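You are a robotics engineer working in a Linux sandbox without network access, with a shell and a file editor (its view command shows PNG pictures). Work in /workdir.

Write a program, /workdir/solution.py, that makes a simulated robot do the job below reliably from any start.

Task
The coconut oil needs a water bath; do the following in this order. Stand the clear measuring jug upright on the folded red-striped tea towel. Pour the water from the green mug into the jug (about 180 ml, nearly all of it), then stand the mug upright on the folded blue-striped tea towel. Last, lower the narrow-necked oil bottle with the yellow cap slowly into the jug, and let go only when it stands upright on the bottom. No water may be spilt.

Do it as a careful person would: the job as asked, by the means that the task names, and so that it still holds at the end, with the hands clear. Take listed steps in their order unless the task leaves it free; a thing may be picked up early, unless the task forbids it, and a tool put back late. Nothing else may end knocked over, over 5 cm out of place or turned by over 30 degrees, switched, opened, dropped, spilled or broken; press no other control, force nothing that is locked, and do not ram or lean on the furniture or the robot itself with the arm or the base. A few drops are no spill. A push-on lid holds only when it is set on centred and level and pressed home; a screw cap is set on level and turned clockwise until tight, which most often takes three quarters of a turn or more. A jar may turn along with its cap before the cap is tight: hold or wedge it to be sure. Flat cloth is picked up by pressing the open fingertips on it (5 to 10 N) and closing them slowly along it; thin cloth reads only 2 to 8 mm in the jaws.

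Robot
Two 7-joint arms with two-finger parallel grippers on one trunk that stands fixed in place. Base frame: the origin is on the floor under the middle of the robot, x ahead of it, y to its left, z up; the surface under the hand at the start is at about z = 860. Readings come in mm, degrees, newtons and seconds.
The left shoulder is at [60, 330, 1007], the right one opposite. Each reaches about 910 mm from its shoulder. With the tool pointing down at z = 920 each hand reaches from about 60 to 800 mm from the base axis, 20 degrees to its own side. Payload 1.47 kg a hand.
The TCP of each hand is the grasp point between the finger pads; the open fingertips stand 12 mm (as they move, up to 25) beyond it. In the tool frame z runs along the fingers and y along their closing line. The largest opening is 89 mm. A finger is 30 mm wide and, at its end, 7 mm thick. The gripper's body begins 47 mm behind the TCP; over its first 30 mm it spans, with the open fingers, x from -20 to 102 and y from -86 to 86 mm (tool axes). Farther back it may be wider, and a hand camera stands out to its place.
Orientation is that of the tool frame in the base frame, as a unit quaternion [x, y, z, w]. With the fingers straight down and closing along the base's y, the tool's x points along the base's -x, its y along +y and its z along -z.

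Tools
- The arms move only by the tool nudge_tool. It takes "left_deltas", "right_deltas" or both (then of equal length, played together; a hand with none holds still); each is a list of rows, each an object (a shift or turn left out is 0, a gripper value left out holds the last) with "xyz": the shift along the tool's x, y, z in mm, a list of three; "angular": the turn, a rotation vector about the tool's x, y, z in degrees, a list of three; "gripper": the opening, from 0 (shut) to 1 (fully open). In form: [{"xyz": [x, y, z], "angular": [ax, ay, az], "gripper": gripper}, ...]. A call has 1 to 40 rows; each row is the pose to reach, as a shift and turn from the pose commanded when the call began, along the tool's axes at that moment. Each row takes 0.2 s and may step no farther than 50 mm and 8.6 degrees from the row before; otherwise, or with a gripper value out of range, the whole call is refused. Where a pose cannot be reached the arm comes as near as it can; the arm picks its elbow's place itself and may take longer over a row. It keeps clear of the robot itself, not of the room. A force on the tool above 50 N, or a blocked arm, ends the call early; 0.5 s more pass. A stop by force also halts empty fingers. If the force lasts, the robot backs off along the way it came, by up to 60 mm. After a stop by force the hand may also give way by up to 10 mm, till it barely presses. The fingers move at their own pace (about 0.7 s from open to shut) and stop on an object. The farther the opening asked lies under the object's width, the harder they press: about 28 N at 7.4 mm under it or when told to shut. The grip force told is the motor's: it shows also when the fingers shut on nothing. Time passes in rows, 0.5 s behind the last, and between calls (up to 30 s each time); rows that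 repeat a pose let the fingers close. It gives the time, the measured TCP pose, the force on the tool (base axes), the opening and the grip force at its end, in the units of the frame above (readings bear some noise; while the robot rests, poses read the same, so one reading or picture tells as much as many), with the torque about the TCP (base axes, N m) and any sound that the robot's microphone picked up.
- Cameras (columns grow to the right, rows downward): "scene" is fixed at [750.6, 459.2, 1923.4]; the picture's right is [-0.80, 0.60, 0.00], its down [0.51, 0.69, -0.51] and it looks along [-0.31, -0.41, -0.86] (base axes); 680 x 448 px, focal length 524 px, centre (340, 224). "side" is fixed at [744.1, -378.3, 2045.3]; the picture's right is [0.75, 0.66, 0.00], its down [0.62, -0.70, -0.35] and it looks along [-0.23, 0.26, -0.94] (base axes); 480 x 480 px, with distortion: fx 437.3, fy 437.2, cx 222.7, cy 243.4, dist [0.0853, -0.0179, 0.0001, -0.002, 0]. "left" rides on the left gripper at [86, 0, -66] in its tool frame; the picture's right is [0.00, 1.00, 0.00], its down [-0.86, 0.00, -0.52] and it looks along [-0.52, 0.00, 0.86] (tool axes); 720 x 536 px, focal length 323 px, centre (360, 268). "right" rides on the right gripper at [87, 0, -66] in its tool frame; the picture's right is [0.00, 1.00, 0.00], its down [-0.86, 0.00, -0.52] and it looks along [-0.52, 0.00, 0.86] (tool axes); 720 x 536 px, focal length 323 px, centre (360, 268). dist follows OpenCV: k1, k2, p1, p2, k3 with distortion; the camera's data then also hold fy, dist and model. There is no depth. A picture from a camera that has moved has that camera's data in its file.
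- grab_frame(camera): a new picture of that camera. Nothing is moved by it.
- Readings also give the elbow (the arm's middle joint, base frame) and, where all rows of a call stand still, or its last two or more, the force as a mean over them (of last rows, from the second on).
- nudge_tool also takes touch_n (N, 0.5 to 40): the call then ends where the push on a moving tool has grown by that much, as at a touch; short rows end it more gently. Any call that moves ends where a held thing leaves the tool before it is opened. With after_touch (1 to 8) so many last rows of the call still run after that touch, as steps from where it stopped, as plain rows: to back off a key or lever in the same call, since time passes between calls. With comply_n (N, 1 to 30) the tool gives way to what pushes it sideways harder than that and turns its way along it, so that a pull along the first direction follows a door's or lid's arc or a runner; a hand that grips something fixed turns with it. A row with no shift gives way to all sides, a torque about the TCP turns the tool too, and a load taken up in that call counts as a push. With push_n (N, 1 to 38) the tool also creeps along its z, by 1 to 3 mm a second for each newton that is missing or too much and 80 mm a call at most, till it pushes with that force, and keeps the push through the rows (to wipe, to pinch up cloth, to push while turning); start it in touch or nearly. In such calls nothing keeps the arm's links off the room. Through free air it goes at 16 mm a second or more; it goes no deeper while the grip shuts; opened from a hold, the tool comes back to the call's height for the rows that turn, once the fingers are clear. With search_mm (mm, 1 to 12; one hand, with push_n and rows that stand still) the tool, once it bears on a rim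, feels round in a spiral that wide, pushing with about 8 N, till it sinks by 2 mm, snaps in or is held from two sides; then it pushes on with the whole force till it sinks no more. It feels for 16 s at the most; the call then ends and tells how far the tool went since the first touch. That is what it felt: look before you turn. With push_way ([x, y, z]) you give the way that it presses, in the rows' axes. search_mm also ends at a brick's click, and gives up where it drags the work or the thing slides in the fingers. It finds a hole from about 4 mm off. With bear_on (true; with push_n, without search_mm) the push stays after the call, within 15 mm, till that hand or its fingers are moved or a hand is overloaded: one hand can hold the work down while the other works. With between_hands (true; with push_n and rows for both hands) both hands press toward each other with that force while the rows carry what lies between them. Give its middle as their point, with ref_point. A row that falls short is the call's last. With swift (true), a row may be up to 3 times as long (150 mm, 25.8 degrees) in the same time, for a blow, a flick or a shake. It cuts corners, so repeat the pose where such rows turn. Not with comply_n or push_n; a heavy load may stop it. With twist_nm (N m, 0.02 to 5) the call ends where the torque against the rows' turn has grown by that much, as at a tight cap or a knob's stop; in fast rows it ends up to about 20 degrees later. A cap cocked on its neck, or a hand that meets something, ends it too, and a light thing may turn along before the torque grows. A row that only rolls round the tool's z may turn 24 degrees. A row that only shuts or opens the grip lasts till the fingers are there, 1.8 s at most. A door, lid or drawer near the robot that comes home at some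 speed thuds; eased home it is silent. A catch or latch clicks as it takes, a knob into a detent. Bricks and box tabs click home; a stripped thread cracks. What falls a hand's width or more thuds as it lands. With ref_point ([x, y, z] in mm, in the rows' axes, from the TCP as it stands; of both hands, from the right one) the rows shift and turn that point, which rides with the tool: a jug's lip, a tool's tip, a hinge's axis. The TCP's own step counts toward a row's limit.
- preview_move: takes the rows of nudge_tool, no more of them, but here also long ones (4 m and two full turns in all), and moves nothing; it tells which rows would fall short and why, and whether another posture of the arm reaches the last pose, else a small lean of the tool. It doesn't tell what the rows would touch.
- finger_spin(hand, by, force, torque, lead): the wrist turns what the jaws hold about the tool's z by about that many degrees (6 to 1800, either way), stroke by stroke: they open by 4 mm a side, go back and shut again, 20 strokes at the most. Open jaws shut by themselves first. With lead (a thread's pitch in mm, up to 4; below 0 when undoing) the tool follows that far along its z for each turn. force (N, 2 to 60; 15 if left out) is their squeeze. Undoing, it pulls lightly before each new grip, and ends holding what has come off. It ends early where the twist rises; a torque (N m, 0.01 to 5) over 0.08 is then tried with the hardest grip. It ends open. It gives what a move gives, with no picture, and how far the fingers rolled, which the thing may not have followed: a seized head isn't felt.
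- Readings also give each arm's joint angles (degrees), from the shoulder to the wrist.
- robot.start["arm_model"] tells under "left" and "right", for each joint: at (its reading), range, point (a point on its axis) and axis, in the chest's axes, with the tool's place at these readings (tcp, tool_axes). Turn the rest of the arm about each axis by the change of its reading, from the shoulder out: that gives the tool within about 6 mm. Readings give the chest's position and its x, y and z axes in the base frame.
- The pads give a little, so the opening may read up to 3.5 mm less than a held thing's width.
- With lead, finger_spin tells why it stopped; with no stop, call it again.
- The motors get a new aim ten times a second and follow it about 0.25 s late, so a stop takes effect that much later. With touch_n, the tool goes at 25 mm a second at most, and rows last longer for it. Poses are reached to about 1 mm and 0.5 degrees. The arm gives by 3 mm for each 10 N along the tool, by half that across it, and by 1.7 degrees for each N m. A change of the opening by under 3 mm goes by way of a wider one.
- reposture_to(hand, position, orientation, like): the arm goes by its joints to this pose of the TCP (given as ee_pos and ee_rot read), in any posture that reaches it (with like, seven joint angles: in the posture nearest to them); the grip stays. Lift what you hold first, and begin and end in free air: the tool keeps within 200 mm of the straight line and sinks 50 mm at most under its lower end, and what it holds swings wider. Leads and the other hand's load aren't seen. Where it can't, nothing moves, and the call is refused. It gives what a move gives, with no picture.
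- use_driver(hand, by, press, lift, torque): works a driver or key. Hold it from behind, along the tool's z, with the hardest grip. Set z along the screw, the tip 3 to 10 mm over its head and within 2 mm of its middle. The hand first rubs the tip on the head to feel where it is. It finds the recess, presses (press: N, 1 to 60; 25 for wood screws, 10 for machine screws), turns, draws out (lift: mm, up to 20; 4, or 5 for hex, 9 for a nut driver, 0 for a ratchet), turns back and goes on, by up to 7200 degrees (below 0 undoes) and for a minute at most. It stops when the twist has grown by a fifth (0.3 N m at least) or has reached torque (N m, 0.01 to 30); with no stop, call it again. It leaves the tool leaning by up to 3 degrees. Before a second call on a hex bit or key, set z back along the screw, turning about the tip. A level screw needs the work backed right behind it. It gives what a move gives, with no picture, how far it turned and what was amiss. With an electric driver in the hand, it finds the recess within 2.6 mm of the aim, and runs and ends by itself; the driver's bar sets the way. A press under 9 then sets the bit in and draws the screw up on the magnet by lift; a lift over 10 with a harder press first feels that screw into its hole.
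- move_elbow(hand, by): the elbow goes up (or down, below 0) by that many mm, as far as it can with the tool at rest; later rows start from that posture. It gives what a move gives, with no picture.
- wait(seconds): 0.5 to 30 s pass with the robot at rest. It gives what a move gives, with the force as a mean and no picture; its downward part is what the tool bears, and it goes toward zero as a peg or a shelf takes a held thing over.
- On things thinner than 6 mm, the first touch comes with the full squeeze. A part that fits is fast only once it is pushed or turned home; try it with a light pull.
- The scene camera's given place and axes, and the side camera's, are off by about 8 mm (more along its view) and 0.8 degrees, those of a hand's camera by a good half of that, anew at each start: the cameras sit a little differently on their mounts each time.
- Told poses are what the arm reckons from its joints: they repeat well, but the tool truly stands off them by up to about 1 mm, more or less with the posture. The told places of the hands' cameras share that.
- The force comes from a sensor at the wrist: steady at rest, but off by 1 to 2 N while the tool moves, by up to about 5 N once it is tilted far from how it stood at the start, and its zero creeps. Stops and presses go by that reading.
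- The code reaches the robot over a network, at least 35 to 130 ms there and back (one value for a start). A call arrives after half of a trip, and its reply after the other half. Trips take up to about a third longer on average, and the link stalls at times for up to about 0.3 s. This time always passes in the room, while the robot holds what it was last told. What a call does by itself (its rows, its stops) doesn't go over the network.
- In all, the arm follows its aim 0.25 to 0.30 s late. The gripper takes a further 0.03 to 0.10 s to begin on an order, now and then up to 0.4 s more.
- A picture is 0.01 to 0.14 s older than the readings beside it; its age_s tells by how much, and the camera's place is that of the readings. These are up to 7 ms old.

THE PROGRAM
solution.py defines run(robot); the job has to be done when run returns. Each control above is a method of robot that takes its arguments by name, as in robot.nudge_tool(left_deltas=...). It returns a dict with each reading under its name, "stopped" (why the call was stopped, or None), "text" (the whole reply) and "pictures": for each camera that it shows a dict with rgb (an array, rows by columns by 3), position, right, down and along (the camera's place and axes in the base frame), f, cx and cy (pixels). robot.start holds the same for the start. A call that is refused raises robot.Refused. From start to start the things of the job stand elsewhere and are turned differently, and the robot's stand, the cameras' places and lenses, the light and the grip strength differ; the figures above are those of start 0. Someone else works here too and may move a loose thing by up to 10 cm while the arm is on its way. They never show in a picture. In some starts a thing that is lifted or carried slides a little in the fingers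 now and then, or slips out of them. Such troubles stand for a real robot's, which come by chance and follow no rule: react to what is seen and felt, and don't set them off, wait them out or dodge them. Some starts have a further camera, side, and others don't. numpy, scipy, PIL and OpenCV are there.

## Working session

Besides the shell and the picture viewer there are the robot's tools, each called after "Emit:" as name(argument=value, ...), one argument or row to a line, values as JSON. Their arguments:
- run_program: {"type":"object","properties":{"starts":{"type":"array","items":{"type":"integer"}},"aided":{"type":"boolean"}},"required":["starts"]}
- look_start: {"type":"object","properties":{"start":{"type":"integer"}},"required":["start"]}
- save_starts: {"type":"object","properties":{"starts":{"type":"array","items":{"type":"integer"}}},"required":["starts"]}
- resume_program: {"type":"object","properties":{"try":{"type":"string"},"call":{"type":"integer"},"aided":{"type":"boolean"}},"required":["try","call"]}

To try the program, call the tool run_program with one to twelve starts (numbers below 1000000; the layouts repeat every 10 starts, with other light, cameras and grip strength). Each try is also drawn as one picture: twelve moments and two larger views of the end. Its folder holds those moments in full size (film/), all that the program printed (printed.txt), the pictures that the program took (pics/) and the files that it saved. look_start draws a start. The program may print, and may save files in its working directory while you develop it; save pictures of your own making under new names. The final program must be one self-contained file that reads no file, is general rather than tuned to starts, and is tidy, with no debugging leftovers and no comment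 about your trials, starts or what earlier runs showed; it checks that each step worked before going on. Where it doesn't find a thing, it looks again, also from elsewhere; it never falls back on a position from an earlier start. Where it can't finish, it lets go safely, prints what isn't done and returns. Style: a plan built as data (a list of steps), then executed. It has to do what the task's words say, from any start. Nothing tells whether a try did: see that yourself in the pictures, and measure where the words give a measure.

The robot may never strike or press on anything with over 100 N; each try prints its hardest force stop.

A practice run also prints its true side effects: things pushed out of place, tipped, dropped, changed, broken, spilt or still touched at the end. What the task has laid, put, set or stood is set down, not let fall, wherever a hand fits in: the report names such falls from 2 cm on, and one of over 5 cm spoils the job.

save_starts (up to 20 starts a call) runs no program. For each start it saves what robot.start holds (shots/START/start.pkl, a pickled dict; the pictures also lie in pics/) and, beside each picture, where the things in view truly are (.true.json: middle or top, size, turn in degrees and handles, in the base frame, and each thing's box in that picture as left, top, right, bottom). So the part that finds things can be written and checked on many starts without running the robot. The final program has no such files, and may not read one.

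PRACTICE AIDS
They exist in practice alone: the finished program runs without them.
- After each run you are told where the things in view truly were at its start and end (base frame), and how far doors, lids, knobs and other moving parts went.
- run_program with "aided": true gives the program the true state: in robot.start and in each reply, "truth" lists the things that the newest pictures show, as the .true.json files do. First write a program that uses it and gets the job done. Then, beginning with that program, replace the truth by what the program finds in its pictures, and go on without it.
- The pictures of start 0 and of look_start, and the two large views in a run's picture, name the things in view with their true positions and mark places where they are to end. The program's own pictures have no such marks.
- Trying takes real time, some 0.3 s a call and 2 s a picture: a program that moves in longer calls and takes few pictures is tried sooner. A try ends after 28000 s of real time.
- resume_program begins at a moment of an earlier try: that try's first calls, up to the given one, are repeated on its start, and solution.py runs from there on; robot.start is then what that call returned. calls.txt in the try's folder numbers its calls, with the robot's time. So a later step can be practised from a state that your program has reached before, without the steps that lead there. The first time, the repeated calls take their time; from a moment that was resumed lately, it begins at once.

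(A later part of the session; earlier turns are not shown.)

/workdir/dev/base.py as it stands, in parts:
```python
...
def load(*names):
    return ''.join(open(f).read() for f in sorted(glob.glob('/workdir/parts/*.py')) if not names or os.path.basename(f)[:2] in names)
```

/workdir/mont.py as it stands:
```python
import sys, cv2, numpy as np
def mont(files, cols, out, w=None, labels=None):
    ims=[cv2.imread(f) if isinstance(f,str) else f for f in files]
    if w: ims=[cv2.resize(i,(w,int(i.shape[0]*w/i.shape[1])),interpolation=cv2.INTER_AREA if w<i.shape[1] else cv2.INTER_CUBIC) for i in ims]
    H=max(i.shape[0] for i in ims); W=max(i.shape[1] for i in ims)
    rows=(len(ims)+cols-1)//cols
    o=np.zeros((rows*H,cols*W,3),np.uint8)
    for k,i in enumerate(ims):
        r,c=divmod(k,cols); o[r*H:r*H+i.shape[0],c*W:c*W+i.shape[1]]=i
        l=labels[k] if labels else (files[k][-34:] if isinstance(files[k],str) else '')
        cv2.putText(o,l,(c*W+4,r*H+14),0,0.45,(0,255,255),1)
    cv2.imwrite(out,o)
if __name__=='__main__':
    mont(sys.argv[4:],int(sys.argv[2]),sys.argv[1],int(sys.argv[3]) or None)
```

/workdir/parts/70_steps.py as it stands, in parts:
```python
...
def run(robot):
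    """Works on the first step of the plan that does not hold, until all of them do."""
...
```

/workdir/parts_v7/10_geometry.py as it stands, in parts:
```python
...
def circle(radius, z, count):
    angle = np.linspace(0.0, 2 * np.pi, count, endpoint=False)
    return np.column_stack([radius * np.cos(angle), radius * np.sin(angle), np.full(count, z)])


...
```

Emit:
run_program(
  starts=[400,401,402,403,404,405,406,407,408,409],
)

```text
start 400: the program ran to its end; ended at 451 s after 275 calls; force stops 0; side effects: none; picture: runs/036_start400/film.png
truly, at the start (base frame, mm): measuring jug middle [462.0, 93.0, 932.0], turned 162.0 degrees; folded tea towel middle [390.0, -186.0, 868.0], turned -29.0 degrees; mug middle [536.0, -550.0, 907.0], turned -74.0 degrees; folded tea towel middle [513.0, 342.0, 868.0], turned 121.0 degrees; oil bottle middle [730.0, -147.0, 960.0], turned -86.0 degrees; jug top [476.0, 89.0, 864.0], turned 162.0 degrees
truly, at the end (base frame, mm): measuring jug middle [377.0, -178.0, 949.0], turned 164.0 degrees; folded tea towel middle [390.0, -187.0, 868.0], turned -28.0 degrees; mug middle [529.0, 338.0, 924.0], turned -20.0 degrees; folded tea towel middle [513.0, 342.0, 868.0], turned 121.0 degrees; oil bottle middle [388.0, -182.0, 981.0], turned -86.0 degrees; jug top [391.0, -183.0, 881.0], turned 164.0 degrees; oil bottle cap middle [388.0, -182.0, 1076.0], turned -86.0 degrees
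truly, parts that move: beater turns from 0 (shut) to 360 (open) degrees: -0 at the start, -0 to -0 on the way, -0 at the end; grinder speed dial turns from 0 (shut) to 120 (open) degrees: 0 at the start, 0 to 0 on the way, 0 at the end; drive coupler turns from 0 (shut) to 360 (open) degrees: 0 at the start, 0 to 0 on the way, 0 at the end
All is done.

start 401: the program ran to its end; ended at 435 s after 263 calls; force stops 0; side effects: none; picture: runs/036_start401/film.png
truly, at the start (base frame, mm): measuring jug middle [591.0, 88.0, 932.0], turned -91.0 degrees; folded tea towel middle [460.0, -182.0, 868.0], turned 94.0 degrees; mug middle [408.0, -505.0, 907.0], turned 140.0 degrees; folded tea towel middle [549.0, 308.0, 868.0], turned 151.0 degrees; oil bottle middle [659.0, -60.0, 960.0], turned -13.0 degrees; jug top [591.0, 103.0, 864.0], turned -91.0 degrees; oil bottle cap middle [659.0, -60.0, 1055.0], turned -13.0 degrees
truly, at the end (base frame, mm): measuring jug middle [458.0, -199.0, 949.0], turned -94.0 degrees; folded tea towel middle [461.0, -184.0, 868.0], turned 94.0 degrees; mug middle [529.0, 307.0, 924.0], turned -174.0 degrees; folded tea towel middle [550.0, 308.0, 868.0], turned 151.0 degrees; oil bottle middle [459.0, -187.0, 981.0], turned -13.0 degrees; jug top [459.0, -184.0, 881.0], turned -94.0 degrees; oil bottle cap middle [459.0, -187.0, 1076.0], turned -13.0 degrees
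truly, parts that move: beater turns from 0 (shut) to 360 (open) degrees: -0 at the start, -0 to -0 on the way, -0 at the end
All is done.

start 402: the program ran to its end; ended at 512 s after 297 calls; force stops 0; side effects: none; picture: runs/036_start402/film.png
truly, at the start (base frame, mm): measuring jug middle [429.0, 136.0, 932.0], turned 88.0 degrees; folded tea towel middle [425.0, -177.0, 868.0], turned 179.0 degrees; mug middle [439.0, -470.0, 907.0], turned 109.0 degrees; folded tea towel middle [498.0, 428.0, 868.0], turned -39.0 degrees; oil bottle middle [730.0, -97.0, 960.0], turned -86.0 degrees; jug top [428.0, 121.0, 864.0], turned 88.0 degrees; oil bottle cap middle [730.0, -97.0, 1055.0], turned -86.0 degrees; tea cup middle [737.0, -212.0, 1068.0], turned -176.0 degrees; small dip bowl middle [625.0, -136.0, 879.0], turned -84.0 degrees
truly, at the end (base frame, mm): measuring jug middle [423.0, -162.0, 949.0], turned 91.0 degrees; folded tea towel middle [426.0, -179.0, 868.0], turned 179.0 degrees; mug middle [514.0, 423.0, 924.0], turned -21.0 degrees; folded tea towel middle [498.0, 428.0, 868.0], turned -39.0 degrees; oil bottle middle [423.0, -174.0, 981.0], turned -86.0 degrees; jug top [424.0, -176.0, 881.0], turned 91.0 degrees; oil bottle cap middle [423.0, -174.0, 1076.0], turned -86.0 degrees
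truly, parts that move: beater turns from 0 (shut) to 360 (open) degrees: -0 at the start, -0 to -0 on the way, -0 at the end; grinder speed dial turns from 0 (shut) to 120 (open) degrees: 0 at the start, 0 to 0 on the way, 0 at the end; drive coupler turns from 0 (shut) to 360 (open) degrees: 0 at the start, 0 to 0 on the way, 0 at the end
stand the jug on the red towel: the jug has been moved
All is done.

start 403: the program ran to its end; ended at 458 s after 266 calls; force stops 0; side effects: none; picture: runs/036_start403/film.png
truly, at the start (base frame, mm): measuring jug middle [456.0, 135.0, 932.0], turned 166.0 degrees; folded tea towel middle [445.0, -191.0, 868.0], turned -20.0 degrees; mug middle [399.0, -518.0, 907.0], turned -115.0 degrees; folded tea towel middle [493.0, 360.0, 868.0], turned -13.0 degrees; oil bottle middle [730.0, -97.0, 960.0], turned -86.0 degrees; jug top [470.0, 132.0, 864.0], turned 166.0 degrees; oil bottle cap middle [730.0, -97.0, 1055.0], turned -86.0 degrees; tea cup middle [737.0, -212.0, 1068.0], turned -176.0 degrees
truly, at the end (base frame, mm): measuring jug middle [431.0, -187.0, 949.0], turned 166.0 degrees; folded tea towel middle [446.0, -193.0, 868.0], turned -20.0 degrees; mug middle [513.0, 364.0, 924.0], turned 0.0 degrees; folded tea towel middle [494.0, 360.0, 868.0], turned -13.0 degrees; oil bottle middle [443.0, -191.0, 981.0], turned -86.0 degrees; jug top [445.0, -191.0, 881.0], turned 166.0 degrees; oil bottle cap middle [443.0, -191.0, 1076.0], turned -86.0 degrees
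truly, parts that move: beater turns from 0 (shut) to 360 (open) degrees: -0 at the start, -0 to -0 on the way, -0 at the end; grinder speed dial turns from 0 (shut) to 120 (open) degrees: 0 at the start, 0 to 0 on the way, 0 at the end
All is done.

start 404: the program ran to its end; ended at 420 s after 267 calls; force stops 0; side effects: none; picture: runs/036_start404/film.png
truly, at the start (base frame, mm): measuring jug middle [455.0, 134.0, 932.0], turned -166.0 degrees; folded tea towel middle [381.0, -67.0, 868.0], turned 77.0 degrees; mug middle [369.0, -459.0, 907.0], turned -133.0 degrees; folded tea towel middle [480.0, 357.0, 868.0], turned 144.0 degrees; oil bottle middle [564.0, -25.0, 960.0], turned -40.0 degrees; jug top [469.0, 138.0, 864.0], turned -166.0 degrees; oil bottle cap middle [564.0, -25.0, 1055.0], turned -40.0 degrees
truly, at the end (base frame, mm): measuring jug middle [367.0, -69.0, 949.0], turned -165.0 degrees; folded tea towel middle [381.0, -68.0, 868.0], turned 77.0 degrees; mug middle [466.0, 362.0, 924.0], turned -179.0 degrees; folded tea towel middle [480.0, 357.0, 868.0], turned 144.0 degrees; oil bottle middle [381.0, -64.0, 981.0], turned -40.0 degrees; jug top [381.0, -66.0, 881.0], turned -165.0 degrees; oil bottle cap middle [381.0, -64.0, 1076.0], turned -40.0 degrees
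truly, parts that move: beater turns from 0 (shut) to 360 (open) degrees: -0 at the start, -0 to -0 on the way, -0 at the end
All is done.

start 405: the program ran to its end; ended at 453 s after 267 calls; force stops 0; side effects: none; picture: runs/036_start405/film.png
truly, at the start (base frame, mm): measuring jug middle [385.0, 155.0, 932.0], turned 119.0 degrees; folded tea towel middle [433.0, -137.0, 868.0], turned 93.0 degrees; mug middle [533.0, -583.0, 907.0], turned -47.0 degrees; folded tea towel middle [439.0, 421.0, 868.0], turned 95.0 degrees; oil bottle middle [730.0, -97.0, 960.0], turned -86.0 degrees; jug top [392.0, 142.0, 864.0], turned 119.0 degrees
truly, at the end (base frame, mm): measuring jug middle [429.0, -122.0, 949.0], turned 113.0 degrees; folded tea towel middle [433.0, -138.0, 868.0], turned 93.0 degrees; mug middle [425.0, 420.0, 924.0], turned -173.0 degrees; folded tea towel middle [439.0, 421.0, 868.0], turned 95.0 degrees; oil bottle middle [432.0, -134.0, 981.0], turned -86.0 degrees; jug top [435.0, -135.0, 881.0], turned 113.0 degrees; oil bottle cap middle [432.0, -134.0, 1076.0], turned -86.0 degrees
truly, parts that move: beater turns from 0 (shut) to 360 (open) degrees: -0 at the start, -0 to -0 on the way, -0 at the end; grinder speed dial turns from 0 (shut) to 120 (open) degrees: 0 at the start, 0 to 0 on the way, 0 at the end; drive coupler turns from 0 (shut) to 360 (open) degrees: 0 at the start, 0 to 0 on the way, 0 at the end
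All is done.

start 406: the program ran to its end; ended at 448 s after 270 calls; force stops 0; side effects: none; picture: runs/036_start406/film.png
truly, at the start (base frame, mm): measuring jug middle [483.0, 80.0, 932.0], turned 160.0 degrees; folded tea towel middle [429.0, -170.0, 868.0], turned 23.0 degrees; mug middle [388.0, -476.0, 907.0], turned 55.0 degrees; folded tea towel middle [499.0, 366.0, 868.0], turned -93.0 degrees; oil bottle middle [730.0, -97.0, 960.0], turned -86.0 degrees; jug top [497.0, 75.0, 864.0], turned 160.0 degrees; oil bottle cap middle [730.0, -97.0, 1055.0], turned -86.0 degrees; tea cup middle [737.0, -212.0, 1068.0], turned -176.0 degrees; small dip bowl middle [625.0, -136.0, 879.0], turned -84.0 degrees
truly, at the end (base frame, mm): measuring jug middle [416.0, -166.0, 949.0], turned 160.0 degrees; folded tea towel middle [429.0, -171.0, 868.0], turned 23.0 degrees; mug middle [518.0, 366.0, 924.0], turned 0.0 degrees; folded tea towel middle [499.0, 366.0, 868.0], turned -93.0 degrees; oil bottle middle [431.0, -170.0, 981.0], turned -86.0 degrees; jug top [430.0, -171.0, 881.0], turned 160.0 degrees; oil bottle cap middle [431.0, -170.0, 1076.0], turned -86.0 degrees
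truly, parts that move: beater turns from 0 (shut) to 360 (open) degrees: -0 at the start, -0 to -0 on the way, -0 at the end; grinder speed dial turns from 0 (shut) to 120 (open) degrees: 0 at the start, 0 to 0 on the way, 0 at the end
All is done.

start 407: the program ran to its end; ended at 481 s after 288 calls; force stops 0; side effects: none; picture: runs/036_start407/film.png
truly, at the start (base frame, mm): measuring jug middle [430.0, 103.0, 932.0], turned 127.0 degrees; folded tea towel middle [398.0, -182.0, 868.0], turned 45.0 degrees; mug middle [505.0, -500.0, 907.0], turned -104.0 degrees; folded tea towel middle [426.0, 333.0, 868.0], turned 175.0 degrees; oil bottle middle [730.0, -147.0, 960.0], turned -86.0 degrees; jug top [439.0, 91.0, 864.0], turned 127.0 degrees; oil bottle cap middle [730.0, -147.0, 1055.0], turned -86.0 degrees; tea cup middle [737.0, -262.0, 1068.0], turned -176.0 degrees; small dip bowl middle [625.0, -186.0, 879.0], turned -84.0 degrees
truly, at the end (base frame, mm): measuring jug middle [389.0, -168.0, 949.0], turned 125.0 degrees; folded tea towel middle [398.0, -183.0, 868.0], turned 45.0 degrees; mug middle [439.0, 327.0, 924.0], turned -45.0 degrees; folded tea towel middle [426.0, 333.0, 868.0], turned 175.0 degrees; oil bottle middle [397.0, -181.0, 981.0], turned -86.0 degrees; jug top [397.0, -180.0, 881.0], turned 125.0 degrees; oil bottle cap middle [397.0, -181.0, 1076.0], turned -86.0 degrees
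truly, parts that move: beater turns from 0 (shut) to 360 (open) degrees: -0 at the start, -0 to -0 on the way, -0 at the end; grinder speed dial turns from 0 (shut) to 120 (open) degrees: 0 at the start, 0 to 0 on the way, 0 at the end
stand the jug on the red towel: the jug has been moved
All is done.

start 408: the program ran to its end; ended at 496 s after 311 calls; force stops 0; side effects: none; picture: runs/036_start408/film.png
truly, at the start (base frame, mm): measuring jug middle [369.0, 124.0, 932.0], turned 104.0 degrees; folded tea towel middle [370.0, -127.0, 868.0], turned 33.0 degrees; mug middle [360.0, -503.0, 907.0], turned -144.0 degrees; folded tea towel middle [419.0, 373.0, 868.0], turned 128.0 degrees; oil bottle middle [730.0, -97.0, 960.0], turned -86.0 degrees; jug top [373.0, 110.0, 864.0], turned 104.0 degrees
truly, at the end (base frame, mm): measuring jug middle [367.0, -115.0, 949.0], turned 104.0 degrees; folded tea towel middle [370.0, -127.0, 868.0], turned 33.0 degrees; mug middle [403.0, 374.0, 924.0], turned -174.0 degrees; folded tea towel middle [420.0, 373.0, 868.0], turned 128.0 degrees; oil bottle middle [369.0, -129.0, 981.0], turned -86.0 degrees; jug top [371.0, -129.0, 881.0], turned 104.0 degrees; oil bottle cap middle [369.0, -129.0, 1076.0], turned -86.0 degrees
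truly, parts that move: beater turns from 0 (shut) to 360 (open) degrees: -0 at the start, -0 to -0 on the way, -0 at the end; grinder speed dial turns from 0 (shut) to 120 (open) degrees: 0 at the start, 0 to 0 on the way, 0 at the end
pour the mug's water into the jug: the mug slid down in the fingers
All is done.

start 409: the program ran to its end; ended at 421 s after 269 calls; force stops 0; side effects: none; picture: runs/036_start409/film.png
truly, at the start (base frame, mm): measuring jug middle [421.0, 171.0, 932.0], turned 99.0 degrees; folded tea towel middle [446.0, -94.0, 868.0], turned -156.0 degrees; mug middle [503.0, -416.0, 907.0], turned -22.0 degrees; folded tea towel middle [500.0, 401.0, 868.0], turned -137.0 degrees; oil bottle middle [602.0, 40.0, 960.0], turned 21.0 degrees; jug top [423.0, 157.0, 864.0], turned 99.0 degrees; oil bottle cap middle [602.0, 40.0, 1055.0], turned 21.0 degrees
truly, at the end (base frame, mm): measuring jug middle [445.0, -78.0, 949.0], turned 94.0 degrees; folded tea towel middle [447.0, -95.0, 868.0], turned -156.0 degrees; mug middle [520.0, 398.0, 924.0], turned -9.0 degrees; folded tea towel middle [499.0, 401.0, 868.0], turned -137.0 degrees; oil bottle middle [446.0, -92.0, 981.0], turned 21.0 degrees; jug top [446.0, -92.0, 881.0], turned 94.0 degrees; oil bottle cap middle [446.0, -92.0, 1076.0], turned 21.0 degrees
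truly, parts that move: grinder speed dial turns from 0 (shut) to 120 (open) degrees: 0 at the start, 0 to 0 on the way, 0 at the end
All is done.
```

View /workdir/runs/036_start408/film.png

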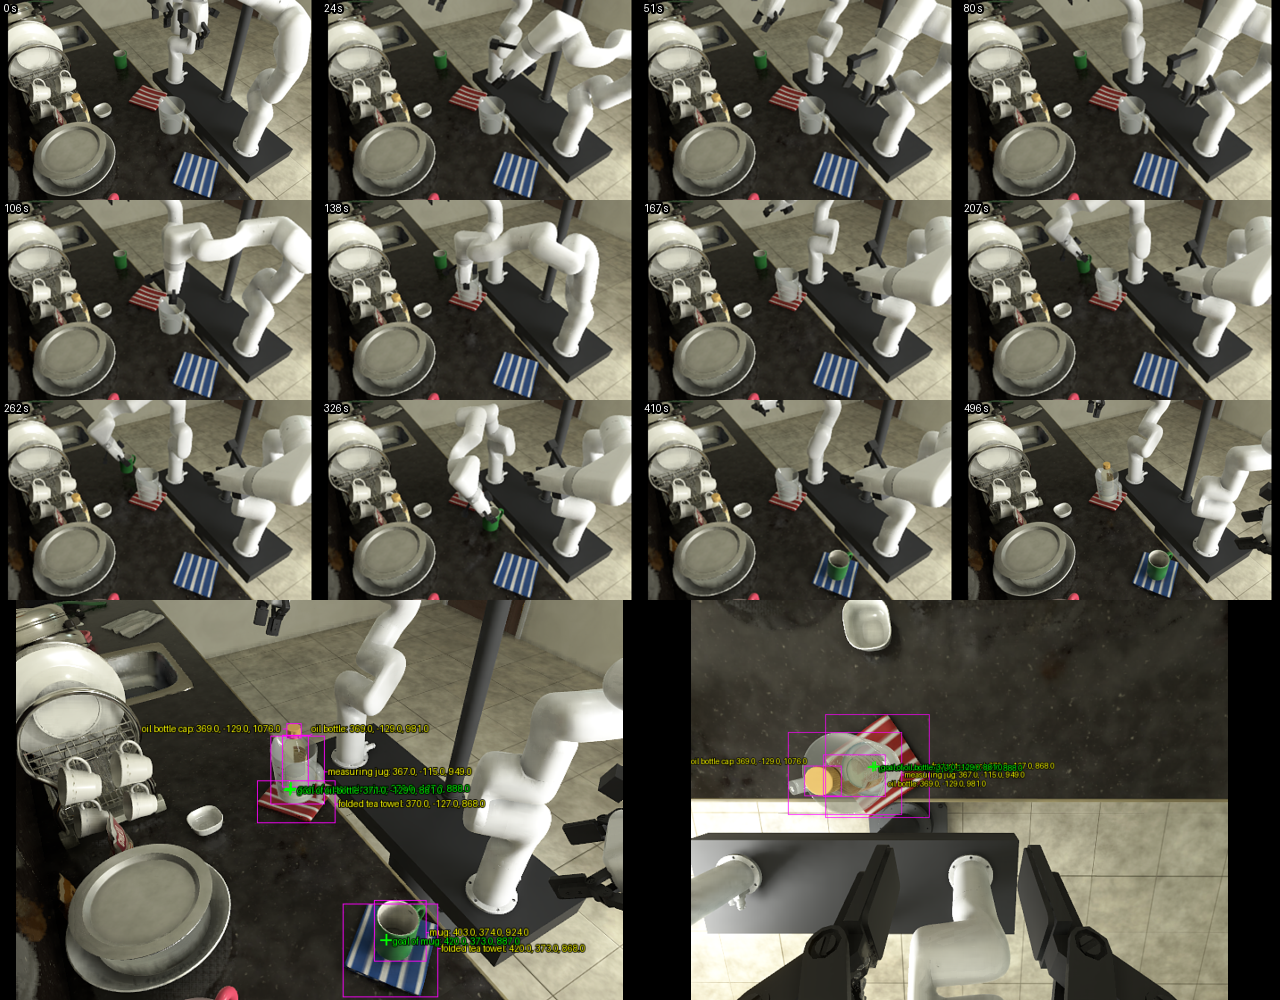

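```bash
cd /workdir && cat exp/water.py && ls runs/036_start400 && ls runs/036_start400/film && ls runs/036_start400/pics | wc -l && ls runs/036_start400/pics | tail -30
```

```text
import sys,glob,json,re,os,cv2,numpy as np
# usage: water.py run  'start:mx,my,bx,by,jx,jy' ...   (mug at start, mug at end, jug at end)
def crop(run,P,R,lo,hi,steep):
    fs=sorted(glob.glob(f'{run}/pics/*_left.json')+glob.glob(f'{run}/pics/*_right.json'),key=lambda f:int(os.path.basename(f).split('_')[0]))
    fs=fs[int(lo*len(fs)):int(hi*len(fs))]
    best=None
    for f in fs:
        c=json.load(open(f)); o=np.array(c['position']); A=np.array([c['right'],c['down'],c['along']]); l=A@(P-o)
        if l[2]<60: continue
        u,v=l[:2]/l[2]*c['f']+(c['cx'],c['cy']); r=R*c['f']/l[2]
        if not(r<u<720-r and 0.5*r<v<400): continue
        d=np.linalg.norm(P-o); el=np.degrees(np.arcsin((o[2]-P[2])/d))
        m=d/100+abs(el-steep)/8
        if best is None or m<best[0]: best=m,f,u,v,r
    if best is None: return np.zeros((150,150,3),np.uint8)
    _,f,u,v,r=best; im=cv2.imread(f[:-4]+'png'); s=75/r
    out=cv2.warpAffine(im,np.array([[s,0,75-s*u],[0,s,75-s*v]]),(150,150),flags=cv2.INTER_AREA)
    cv2.putText(out,run[-3:]+' '+os.path.basename(f)[:5],(2,11),0,.4,(0,255,255),1); return out
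cols=[]
for a in sys.argv[2:]:
    s,v=a.split(':'); v=list(map(float,v.split(','))); run=f'runs/{sys.argv[1]}_start{s}'
    cols.append(np.vstack([crop(run,np.r_[v[0:2],930],75,.2,.5,85),crop(run,np.r_[v[2:4],945],75,.7,.9,85),crop(run,np.r_[v[4:6],930],100,.33,.45,40),crop(run,np.r_[v[4:6],930],100,.55,.83,40)]))
cv2.imwrite('viz/a.png',np.hstack(cols))
calls.txt
film
film.png
pics
printed.txt
solution.py
00_0s.png
01_26s.png
02_47s.png
03_75s.png
04_98s.png
05_130s.png
06_157s.png
07_199s.png
08_251s.png
09_311s.png
10_367s.png
11_451s.png
164
262_right.json
262_right.png
268_right.json
268_right.png
271_right.json
271_right.png
276_right.json
276_right.png
277_left.json
277_left.png
278_right.json
278_right.png
283_right.json
283_right.png
286_left.json
286_left.png
287_right.json
287_right.png
288_right.json
288_right.png
296_right.json
296_right.png
299_left.json
299_left.png
300_right.json
300_right.png
314_left.json
314_left.png
315_right.json
315_right.png
```

```bash
cd /workdir && export OMP_NUM_THREADS=1 && sed -i 's/crop(run,np.r_\[v\[4:6\],930\],100,.55,.83,40)/crop(run,np.r_[v[4:6],930],100,.72,.88,30)/; s/,.33,.45,40)/,.33,.45,30)/' exp/water.py && python3 exp/water.py 036 400:536,-550,513,342,391,-183 401:408,-505,550,308,459,-184 402:439,-470,498,428,424,-176 403:399,-518,494,360,445,-191 404:369,-459,480,357,381,-66 405:533,-583,439,421,435,-135 406:388,-476,499,366,430,-171 407:505,-500,426,333,397,-180 408:360,-503,420,373,371,-129 409:503,-416,499,401,446,-92; for s in 400 402 407 408; do cat runs/036_start$s/printed.txt; done; grep -c . runs/036_start408/calls.txt; head -5 runs/036_start408/calls.txt
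```

```text
All is done.
stand the jug on the red towel: the jug has been moved
All is done.
stand the jug on the red towel: the jug has been moved
All is done.
pour the mug's water into the jug: the mug slid down in the fingers
All is done.
311
1 6.0 s nudge_tool
2 12.0 s nudge_tool
3 14.6 s nudge_tool
4 14.6 s grab_frame
5 17.4 s nudge_tool
```

View /workdir/viz/a.png

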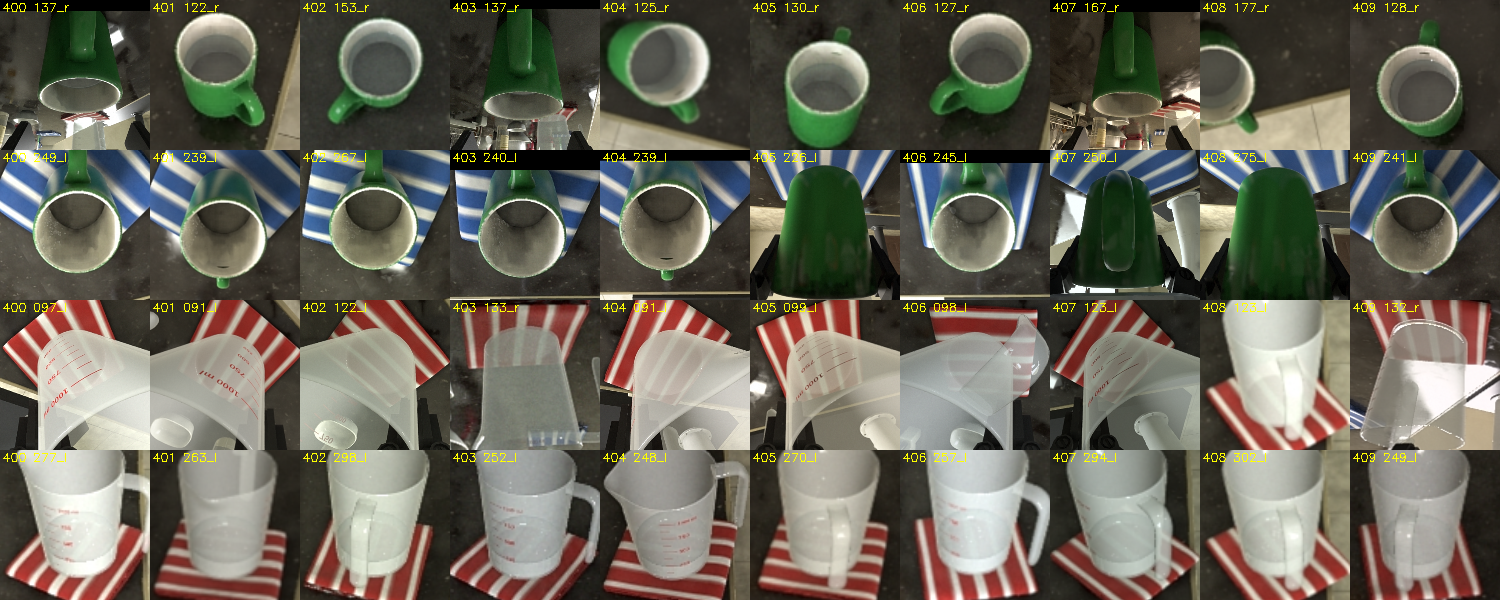

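```bash
cd /workdir && export OMP_NUM_THREADS=1 && cat > exp/water2.py <<'E'
import sys,glob,json,os,cv2,numpy as np
def cams(run,lo,hi):
    fs=sorted(glob.glob(f'{run}/pics/*_left.json')+glob.glob(f'{run}/pics/*_right.json'),key=lambda f:int(os.path.basename(f).split('_')[0]))
    return fs[int(lo*len(fs)):int(hi*len(fs))]
def proj(c,P):
    A=np.array([c['right'],c['down'],c['along']]); l=(P-np.array(c['position']))@A.T
    return l[...,:2]/l[...,2:]*c['f']+(c['cx'],c['cy']),l[...,2]
def crop(run,P,R,lo,hi,steep,N,mind=0,rings=()):
    best=None
    for f in cams(run,lo,hi):
        c=json.load(open(f)); (u,v),z=proj(c,P); o=np.array(c['position'])
        if z<60: continue
        r=R*c['f']/z; d=np.linalg.norm(P-o)
        if not(0.6*r<u<720-0.6*r and 0.4*r<v<430) or d<mind: continue
        el=np.degrees(np.arcsin((o[2]-P[2])/d)); m=d/100+abs(el-steep)/8
        if best is None or m<best[0]: best=m,f,u,v,r,c
    if best is None: return np.zeros((N,N,3),np.uint8)
    _,f,u,v,r,c=best; im=cv2.imread(f[:-4]+'png'); s=N/2/r
    out=cv2.warpAffine(im,np.array([[s,0,N/2-s*u],[0,s,N/2-s*v]]),(N,N),flags=cv2.INTER_CUBIC)
    for (rad,z,col) in rings:
        a=np.linspace(0,2*np.pi,28,endpoint=False); p,_=proj(c,np.c_[P[0]+rad*np.cos(a),P[1]+rad*np.sin(a),np.full(28,z)])
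        for q in (p-(u,v))*s+N/2: cv2.circle(out,tuple(np.round(q).astype(int).tolist()),1,col,-1)
    cv2.putText(out,run[-3:]+' '+os.path.basename(f)[:5],(2,13),0,.5,(0,255,255),1); return out
mugs,jugs=[],[]
for a in sys.argv[2:]:
    s,v=a.split(':'); v=list(map(float,v.split(','))); run=f'runs/{sys.argv[1]}_start{s}'
    mugs.append(crop(run,np.r_[v[0:2],945],75,.7,.92,85,280,mind=190))
    h=180e3/(np.pi*49.0**2)
    jugs.append(crop(run,np.r_[v[2:4],905],85,.72,.88,30,280,rings=[(49.5,881+h,(255,0,0))]))
rows=lambda L:[np.hstack(L[i:i+5]) for i in range(0,len(L),5)]
cv2.imwrite('viz/a.png',np.vstack(rows(mugs)+rows(jugs)))
E
python3 exp/water2.py 036 400:513,342,391,-183 401:550,308,459,-184 402:498,428,424,-176 403:494,360,445,-191 404:480,357,381,-66 405:439,421,435,-135 406:499,366,430,-171 407:426,333,397,-180 408:420,373,371,-129 409:499,401,446,-92
```

```text
(no output)
```

View /workdir/viz/a.png

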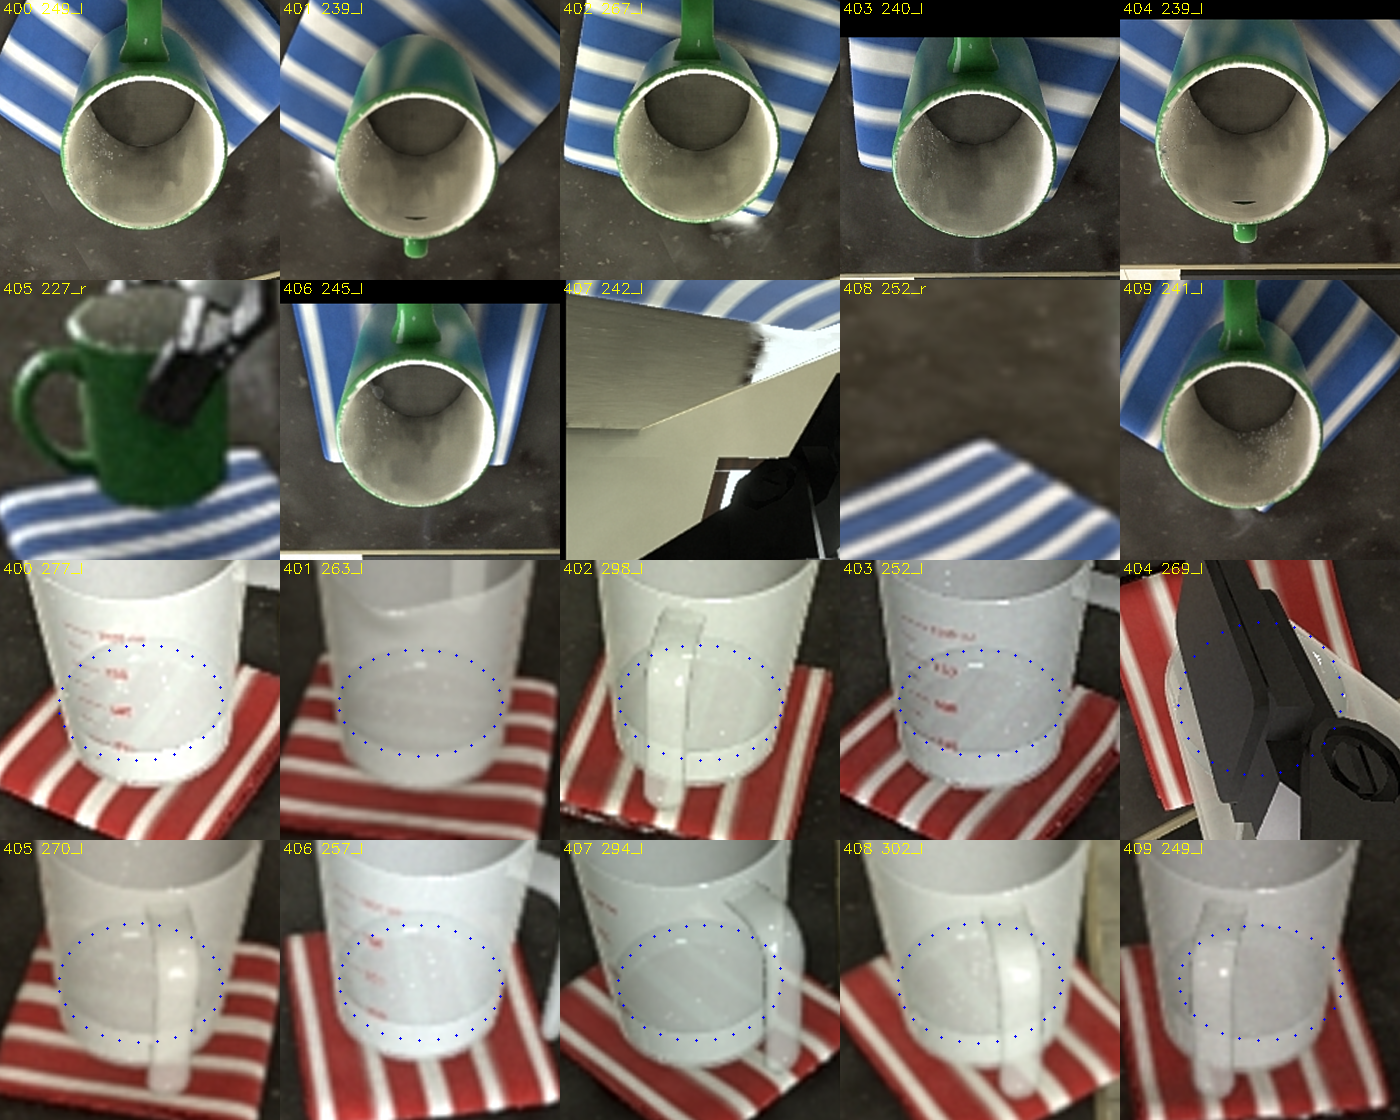

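Emit:
run_program(
  starts=[58210,7741,903312,1263,44874,620195,3586,27917,815408,9659],
)

```text
start 58210: the program ran to its end; ended at 570 s after 335 calls; force stops 0; side effects: none; picture: runs/037_start58210/film.png
truly, at the start (base frame, mm): measuring jug middle [462.0, 93.0, 932.0], turned 162.0 degrees; folded tea towel middle [390.0, -186.0, 868.0], turned -29.0 degrees; mug middle [536.0, -550.0, 907.0], turned -74.0 degrees; folded tea towel middle [513.0, 342.0, 868.0], turned 121.0 degrees; oil bottle middle [730.0, -147.0, 960.0], turned -86.0 degrees; jug top [476.0, 89.0, 864.0], turned 162.0 degrees; oil bottle cap middle [730.0, -147.0, 1055.0], turned -86.0 degrees; tea cup middle [737.0, -262.0, 1068.0], turned -176.0 degrees
truly, at the end (base frame, mm): measuring jug middle [377.0, -181.0, 949.0], turned 162.0 degrees; folded tea towel middle [385.0, -199.0, 868.0], turned -29.0 degrees; mug middle [530.0, 353.0, 924.0], turned 26.0 degrees; folded tea towel middle [512.0, 342.0, 868.0], turned 121.0 degrees; oil bottle middle [389.0, -187.0, 981.0], turned -86.0 degrees; jug top [391.0, -186.0, 881.0], turned 162.0 degrees; oil bottle cap middle [389.0, -187.0, 1076.0], turned -86.0 degrees
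truly, parts that move: beater turns from 0 (shut) to 360 (open) degrees: -0 at the start, -0 to -0 on the way, -0 at the end; grinder speed dial turns from 0 (shut) to 120 (open) degrees: 0 at the start, 0 to 0 on the way, 0 at the end; drive coupler turns from 0 (shut) to 360 (open) degrees: 0 at the start, 0 to 0 on the way, 0 at the end
stand the jug on the red towel: the jug slid down in the fingers
All is done.

start 7741: the program ran to its end; ended at 422 s after 259 calls; force stops 0; side effects: none; picture: runs/037_start7741/film.png
truly, at the start (base frame, mm): measuring jug middle [591.0, 88.0, 932.0], turned -91.0 degrees; folded tea towel middle [460.0, -182.0, 868.0], turned 94.0 degrees; mug middle [408.0, -505.0, 907.0], turned 140.0 degrees; folded tea towel middle [549.0, 308.0, 868.0], turned 151.0 degrees; oil bottle middle [659.0, -60.0, 960.0], turned -13.0 degrees; jug top [591.0, 103.0, 864.0], turned -91.0 degrees; oil bottle cap middle [659.0, -60.0, 1055.0], turned -13.0 degrees
truly, at the end (base frame, mm): measuring jug middle [458.0, -199.0, 949.0], turned -91.0 degrees; folded tea towel middle [460.0, -183.0, 868.0], turned 95.0 degrees; mug middle [528.0, 307.0, 924.0], turned -174.0 degrees; folded tea towel middle [550.0, 308.0, 868.0], turned 151.0 degrees; oil bottle middle [458.0, -182.0, 981.0], turned -14.0 degrees; jug top [458.0, -184.0, 881.0], turned -91.0 degrees; oil bottle cap middle [458.0, -182.0, 1076.0], turned -14.0 degrees
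All is done.

start 903312: the program ran to its end; ended at 479 s after 283 calls; force stops 0; side effects: none; picture: runs/037_start903312/film.png
truly, at the start (base frame, mm): measuring jug middle [429.0, 136.0, 932.0], turned 88.0 degrees; folded tea towel middle [425.0, -177.0, 868.0], turned 179.0 degrees; mug middle [439.0, -470.0, 907.0], turned 109.0 degrees; folded tea towel middle [498.0, 428.0, 868.0], turned -39.0 degrees; oil bottle middle [730.0, -97.0, 960.0], turned -86.0 degrees; jug top [428.0, 121.0, 864.0], turned 88.0 degrees
truly, at the end (base frame, mm): measuring jug middle [422.0, -162.0, 949.0], turned 97.0 degrees; folded tea towel middle [426.0, -178.0, 868.0], turned 179.0 degrees; mug middle [519.0, 421.0, 924.0], turned -21.0 degrees; folded tea towel middle [498.0, 428.0, 868.0], turned -39.0 degrees; oil bottle middle [424.0, -174.0, 981.0], turned -86.0 degrees; jug top [424.0, -176.0, 881.0], turned 97.0 degrees; oil bottle cap middle [424.0, -174.0, 1076.0], turned -86.0 degrees
truly, parts that move: grinder speed dial turns from 0 (shut) to 120 (open) degrees: 0 at the start, 0 to 0 on the way, 0 at the end; drive coupler turns from 0 (shut) to 360 (open) degrees: 0 at the start, 0 to 0 on the way, 0 at the end
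All is done.

start 1263: the program ran to its end; ended at 558 s after 326 calls; force stops 0; side effects: none; picture: runs/037_start1263/film.png
truly, at the start (base frame, mm): measuring jug middle [456.0, 135.0, 932.0], turned 166.0 degrees; folded tea towel middle [445.0, -191.0, 868.0], turned -20.0 degrees; mug middle [399.0, -518.0, 907.0], turned -115.0 degrees; folded tea towel middle [493.0, 360.0, 868.0], turned -13.0 degrees; oil bottle middle [730.0, -97.0, 960.0], turned -86.0 degrees; jug top [470.0, 132.0, 864.0], turned 166.0 degrees; oil bottle cap middle [730.0, -97.0, 1055.0], turned -86.0 degrees; tea cup middle [737.0, -212.0, 1068.0], turned -176.0 degrees
truly, at the end (base frame, mm): measuring jug middle [432.0, -190.0, 949.0], turned 170.0 degrees; folded tea towel middle [446.0, -192.0, 868.0], turned -20.0 degrees; mug middle [515.0, 367.0, 924.0], turned 0.0 degrees; folded tea towel middle [494.0, 360.0, 868.0], turned -13.0 degrees; oil bottle middle [448.0, -193.0, 981.0], turned -86.0 degrees; jug top [447.0, -192.0, 881.0], turned 170.0 degrees; oil bottle cap middle [448.0, -193.0, 1076.0], turned -86.0 degrees
truly, parts that move: beater turns from 0 (shut) to 360 (open) degrees: -0 at the start, -0 to -0 on the way, -0 at the end; grinder speed dial turns from 0 (shut) to 120 (open) degrees: 0 at the start, 0 to 0 on the way, 0 at the end
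stand the mug on the blue towel: the mug slid down in the fingers
All is done.

start 44874: the program ran to its end; ended at 436 s after 272 calls; force stops 0; side effects: none; picture: runs/037_start44874/film.png
truly, at the start (base frame, mm): measuring jug middle [455.0, 134.0, 932.0], turned -166.0 degrees; folded tea towel middle [381.0, -67.0, 868.0], turned 77.0 degrees; mug middle [369.0, -459.0, 907.0], turned -133.0 degrees; folded tea towel middle [480.0, 357.0, 868.0], turned 144.0 degrees; oil bottle middle [564.0, -25.0, 960.0], turned -40.0 degrees; jug top [469.0, 138.0, 864.0], turned -166.0 degrees; oil bottle cap middle [564.0, -25.0, 1055.0], turned -40.0 degrees
truly, at the end (base frame, mm): measuring jug middle [364.0, -71.0, 949.0], turned -163.0 degrees; folded tea towel middle [381.0, -69.0, 868.0], turned 77.0 degrees; mug middle [465.0, 361.0, 924.0], turned 180.0 degrees; folded tea towel middle [480.0, 357.0, 868.0], turned 144.0 degrees; oil bottle middle [379.0, -66.0, 981.0], turned -41.0 degrees; jug top [378.0, -67.0, 881.0], turned -163.0 degrees; oil bottle cap middle [379.0, -66.0, 1076.0], turned -41.0 degrees
truly, parts that move: beater turns from 0 (shut) to 360 (open) degrees: -0 at the start, -0 to -0 on the way, -0 at the end
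All is done.

start 620195: the program ran to its end; ended at 473 s after 275 calls; force stops 0; side effects: none; picture: runs/037_start620195/film.png
truly, at the start (base frame, mm): measuring jug middle [385.0, 155.0, 932.0], turned 119.0 degrees; folded tea towel middle [433.0, -137.0, 868.0], turned 93.0 degrees; mug middle [533.0, -583.0, 907.0], turned -47.0 degrees; folded tea towel middle [439.0, 421.0, 868.0], turned 95.0 degrees; oil bottle middle [730.0, -97.0, 960.0], turned -86.0 degrees; jug top [392.0, 142.0, 864.0], turned 119.0 degrees
truly, at the end (base frame, mm): measuring jug middle [426.0, -121.0, 949.0], turned 119.0 degrees; folded tea towel middle [433.0, -138.0, 868.0], turned 93.0 degrees; mug middle [421.0, 420.0, 924.0], turned -170.0 degrees; folded tea towel middle [439.0, 421.0, 868.0], turned 95.0 degrees; oil bottle middle [433.0, -130.0, 981.0], turned -86.0 degrees; jug top [433.0, -134.0, 881.0], turned 119.0 degrees; oil bottle cap middle [433.0, -130.0, 1076.0], turned -86.0 degrees
truly, parts that move: beater turns from 0 (shut) to 360 (open) degrees: -0 at the start, -0 to -0 on the way, -0 at the end; grinder speed dial turns from 0 (shut) to 120 (open) degrees: 0 at the start, 0 to 0 on the way, 0 at the end; drive coupler turns from 0 (shut) to 360 (open) degrees: 0 at the start, 0 to 0 on the way, 0 at the end
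All is done.

start 3586: the program ran to its end; ended at 482 s after 294 calls; force stops 0; side effects: none; picture: runs/037_start3586/film.png
truly, at the start (base frame, mm): measuring jug middle [483.0, 80.0, 932.0], turned 160.0 degrees; folded tea towel middle [429.0, -170.0, 868.0], turned 23.0 degrees; mug middle [388.0, -476.0, 907.0], turned 55.0 degrees; folded tea towel middle [499.0, 366.0, 868.0], turned -93.0 degrees; oil bottle middle [730.0, -97.0, 960.0], turned -86.0 degrees; jug top [497.0, 75.0, 864.0], turned 160.0 degrees
truly, at the end (base frame, mm): measuring jug middle [416.0, -164.0, 949.0], turned 161.0 degrees; folded tea towel middle [429.0, -169.0, 868.0], turned 22.0 degrees; mug middle [520.0, 366.0, 924.0], turned -1.0 degrees; folded tea towel middle [500.0, 366.0, 868.0], turned -92.0 degrees; oil bottle middle [430.0, -167.0, 981.0], turned -86.0 degrees; jug top [430.0, -168.0, 881.0], turned 161.0 degrees; oil bottle cap middle [430.0, -167.0, 1076.0], turned -86.0 degrees
truly, parts that move: beater turns from 0 (shut) to 360 (open) degrees: -0 at the start, -0 to -0 on the way, -0 at the end; grinder speed dial turns from 0 (shut) to 120 (open) degrees: 0 at the start, 0 to 0 on the way, 0 at the end
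stand the jug on the red towel: the jug has been moved
All is done.

start 27917: the program ran to its end; ended at 499 s after 296 calls; force stops 0; side effects: none; picture: runs/037_start27917/film.png
truly, at the start (base frame, mm): measuring jug middle [430.0, 103.0, 932.0], turned 127.0 degrees; folded tea towel middle [398.0, -182.0, 868.0], turned 45.0 degrees; mug middle [505.0, -500.0, 907.0], turned -104.0 degrees; folded tea towel middle [426.0, 333.0, 868.0], turned 175.0 degrees; oil bottle middle [730.0, -147.0, 960.0], turned -86.0 degrees; jug top [439.0, 91.0, 864.0], turned 127.0 degrees; oil bottle cap middle [730.0, -147.0, 1055.0], turned -86.0 degrees; tea cup middle [737.0, -262.0, 1068.0], turned -176.0 degrees; small dip bowl middle [625.0, -186.0, 879.0], turned -84.0 degrees
truly, at the end (base frame, mm): measuring jug middle [388.0, -168.0, 949.0], turned 127.0 degrees; folded tea towel middle [399.0, -183.0, 868.0], turned 45.0 degrees; mug middle [437.0, 326.0, 924.0], turned -47.0 degrees; folded tea towel middle [426.0, 333.0, 868.0], turned 175.0 degrees; oil bottle middle [397.0, -187.0, 981.0], turned -56.0 degrees; jug top [397.0, -180.0, 881.0], turned 127.0 degrees; oil bottle cap middle [397.0, -187.0, 1076.0], turned -56.0 degrees
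truly, parts that move: beater turns from 0 (shut) to 360 (open) degrees: -0 at the start, -0 to -0 on the way, -0 at the end; grinder speed dial turns from 0 (shut) to 120 (open) degrees: 0 at the start, 0 to 0 on the way, 0 at the end
stand the mug on the blue towel: the mug has been moved
All is done.

start 815408: the program ran to its end; ended at 437 s after 261 calls; force stops 0; side effects: none; picture: runs/037_start815408/film.png
truly, at the start (base frame, mm): measuring jug middle [369.0, 124.0, 932.0], turned 104.0 degrees; folded tea towel middle [370.0, -127.0, 868.0], turned 33.0 degrees; mug middle [360.0, -503.0, 907.0], turned -144.0 degrees; folded tea towel middle [419.0, 373.0, 868.0], turned 128.0 degrees; oil bottle middle [730.0, -97.0, 960.0], turned -86.0 degrees; jug top [373.0, 110.0, 864.0], turned 104.0 degrees; oil bottle cap middle [730.0, -97.0, 1055.0], turned -86.0 degrees; tea cup middle [737.0, -212.0, 1068.0], turned -176.0 degrees; small dip bowl middle [625.0, -136.0, 879.0], turned -84.0 degrees
truly, at the end (base frame, mm): measuring jug middle [369.0, -115.0, 949.0], turned 104.0 degrees; folded tea towel middle [369.0, -128.0, 868.0], turned 33.0 degrees; mug middle [406.0, 372.0, 924.0], turned -170.0 degrees; folded tea towel middle [419.0, 373.0, 868.0], turned 128.0 degrees; oil bottle middle [372.0, -126.0, 981.0], turned -86.0 degrees; jug top [372.0, -129.0, 881.0], turned 104.0 degrees; oil bottle cap middle [372.0, -126.0, 1076.0], turned -86.0 degrees
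truly, parts that move: grinder speed dial turns from 0 (shut) to 120 (open) degrees: 0 at the start, 0 to 0 on the way, 0 at the end
All is done.

start 9659: the program ran to its end; ended at 487 s after 296 calls; force stops 0; side effects: none; picture: runs/037_start9659/film.png
truly, at the start (base frame, mm): measuring jug middle [421.0, 171.0, 932.0], turned 99.0 degrees; folded tea towel middle [446.0, -94.0, 868.0], turned -156.0 degrees; mug middle [503.0, -416.0, 907.0], turned -22.0 degrees; folded tea towel middle [500.0, 401.0, 868.0], turned -137.0 degrees; oil bottle middle [602.0, 40.0, 960.0], turned 21.0 degrees; jug top [423.0, 157.0, 864.0], turned 99.0 degrees; oil bottle cap middle [602.0, 40.0, 1055.0], turned 21.0 degrees; tea cup middle [737.0, -162.0, 1068.0], turned -176.0 degrees; small dip bowl middle [625.0, -86.0, 879.0], turned -84.0 degrees
truly, at the end (base frame, mm): measuring jug middle [441.0, -83.0, 949.0], turned 101.0 degrees; folded tea towel middle [447.0, -95.0, 868.0], turned -156.0 degrees; mug middle [514.0, 390.0, 924.0], turned -39.0 degrees; folded tea towel middle [500.0, 401.0, 868.0], turned -136.0 degrees; oil bottle middle [444.0, -97.0, 981.0], turned 21.0 degrees; jug top [444.0, -97.0, 881.0], turned 101.0 degrees; oil bottle cap middle [444.0, -97.0, 1076.0], turned 21.0 degrees
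truly, parts that move: beater turns from 0 (shut) to 360 (open) degrees: -0 at the start, -0 to -0 on the way, -0 at the end
stand the jug on the red towel: the jug has been moved
All is done.
```

```bash
cd /workdir && export OMP_NUM_THREADS=1 && md5sum solution.py runs/037_start9659/solution.py runs/036_start400/solution.py && sed -i 's/crop(run,np.r_\[v\[2:4\],905\],85,.72,.88,30,280,/crop(run,np.r_[v[2:4],905],85,.74,.89,30,280,mind=300,/' exp/water2.py && python3 exp/water2.py 037 58210:512,342,391,-186 7741:550,308,458,-184 903312:498,428,424,-176 1263:494,360,447,-192 44874:480,357,378,-67 620195:439,421,433,-134 3586:500,366,430,-168 27917:426,333,397,-180 815408:419,373,372,-129 9659:500,401,444,-97; python3 mont.py viz/b.png 5 300 $(for s in 58210 7741 903312 1263 44874 620195 3586 27917 815408 9659; do ls runs/037_start$s/film/11_*; done)
```

```text
5d507d2d57712fd63e38f84cbbf24483  solution.py
5d507d2d57712fd63e38f84cbbf24483  runs/037_start9659/solution.py
5d507d2d57712fd63e38f84cbbf24483  runs/036_start400/solution.py
```

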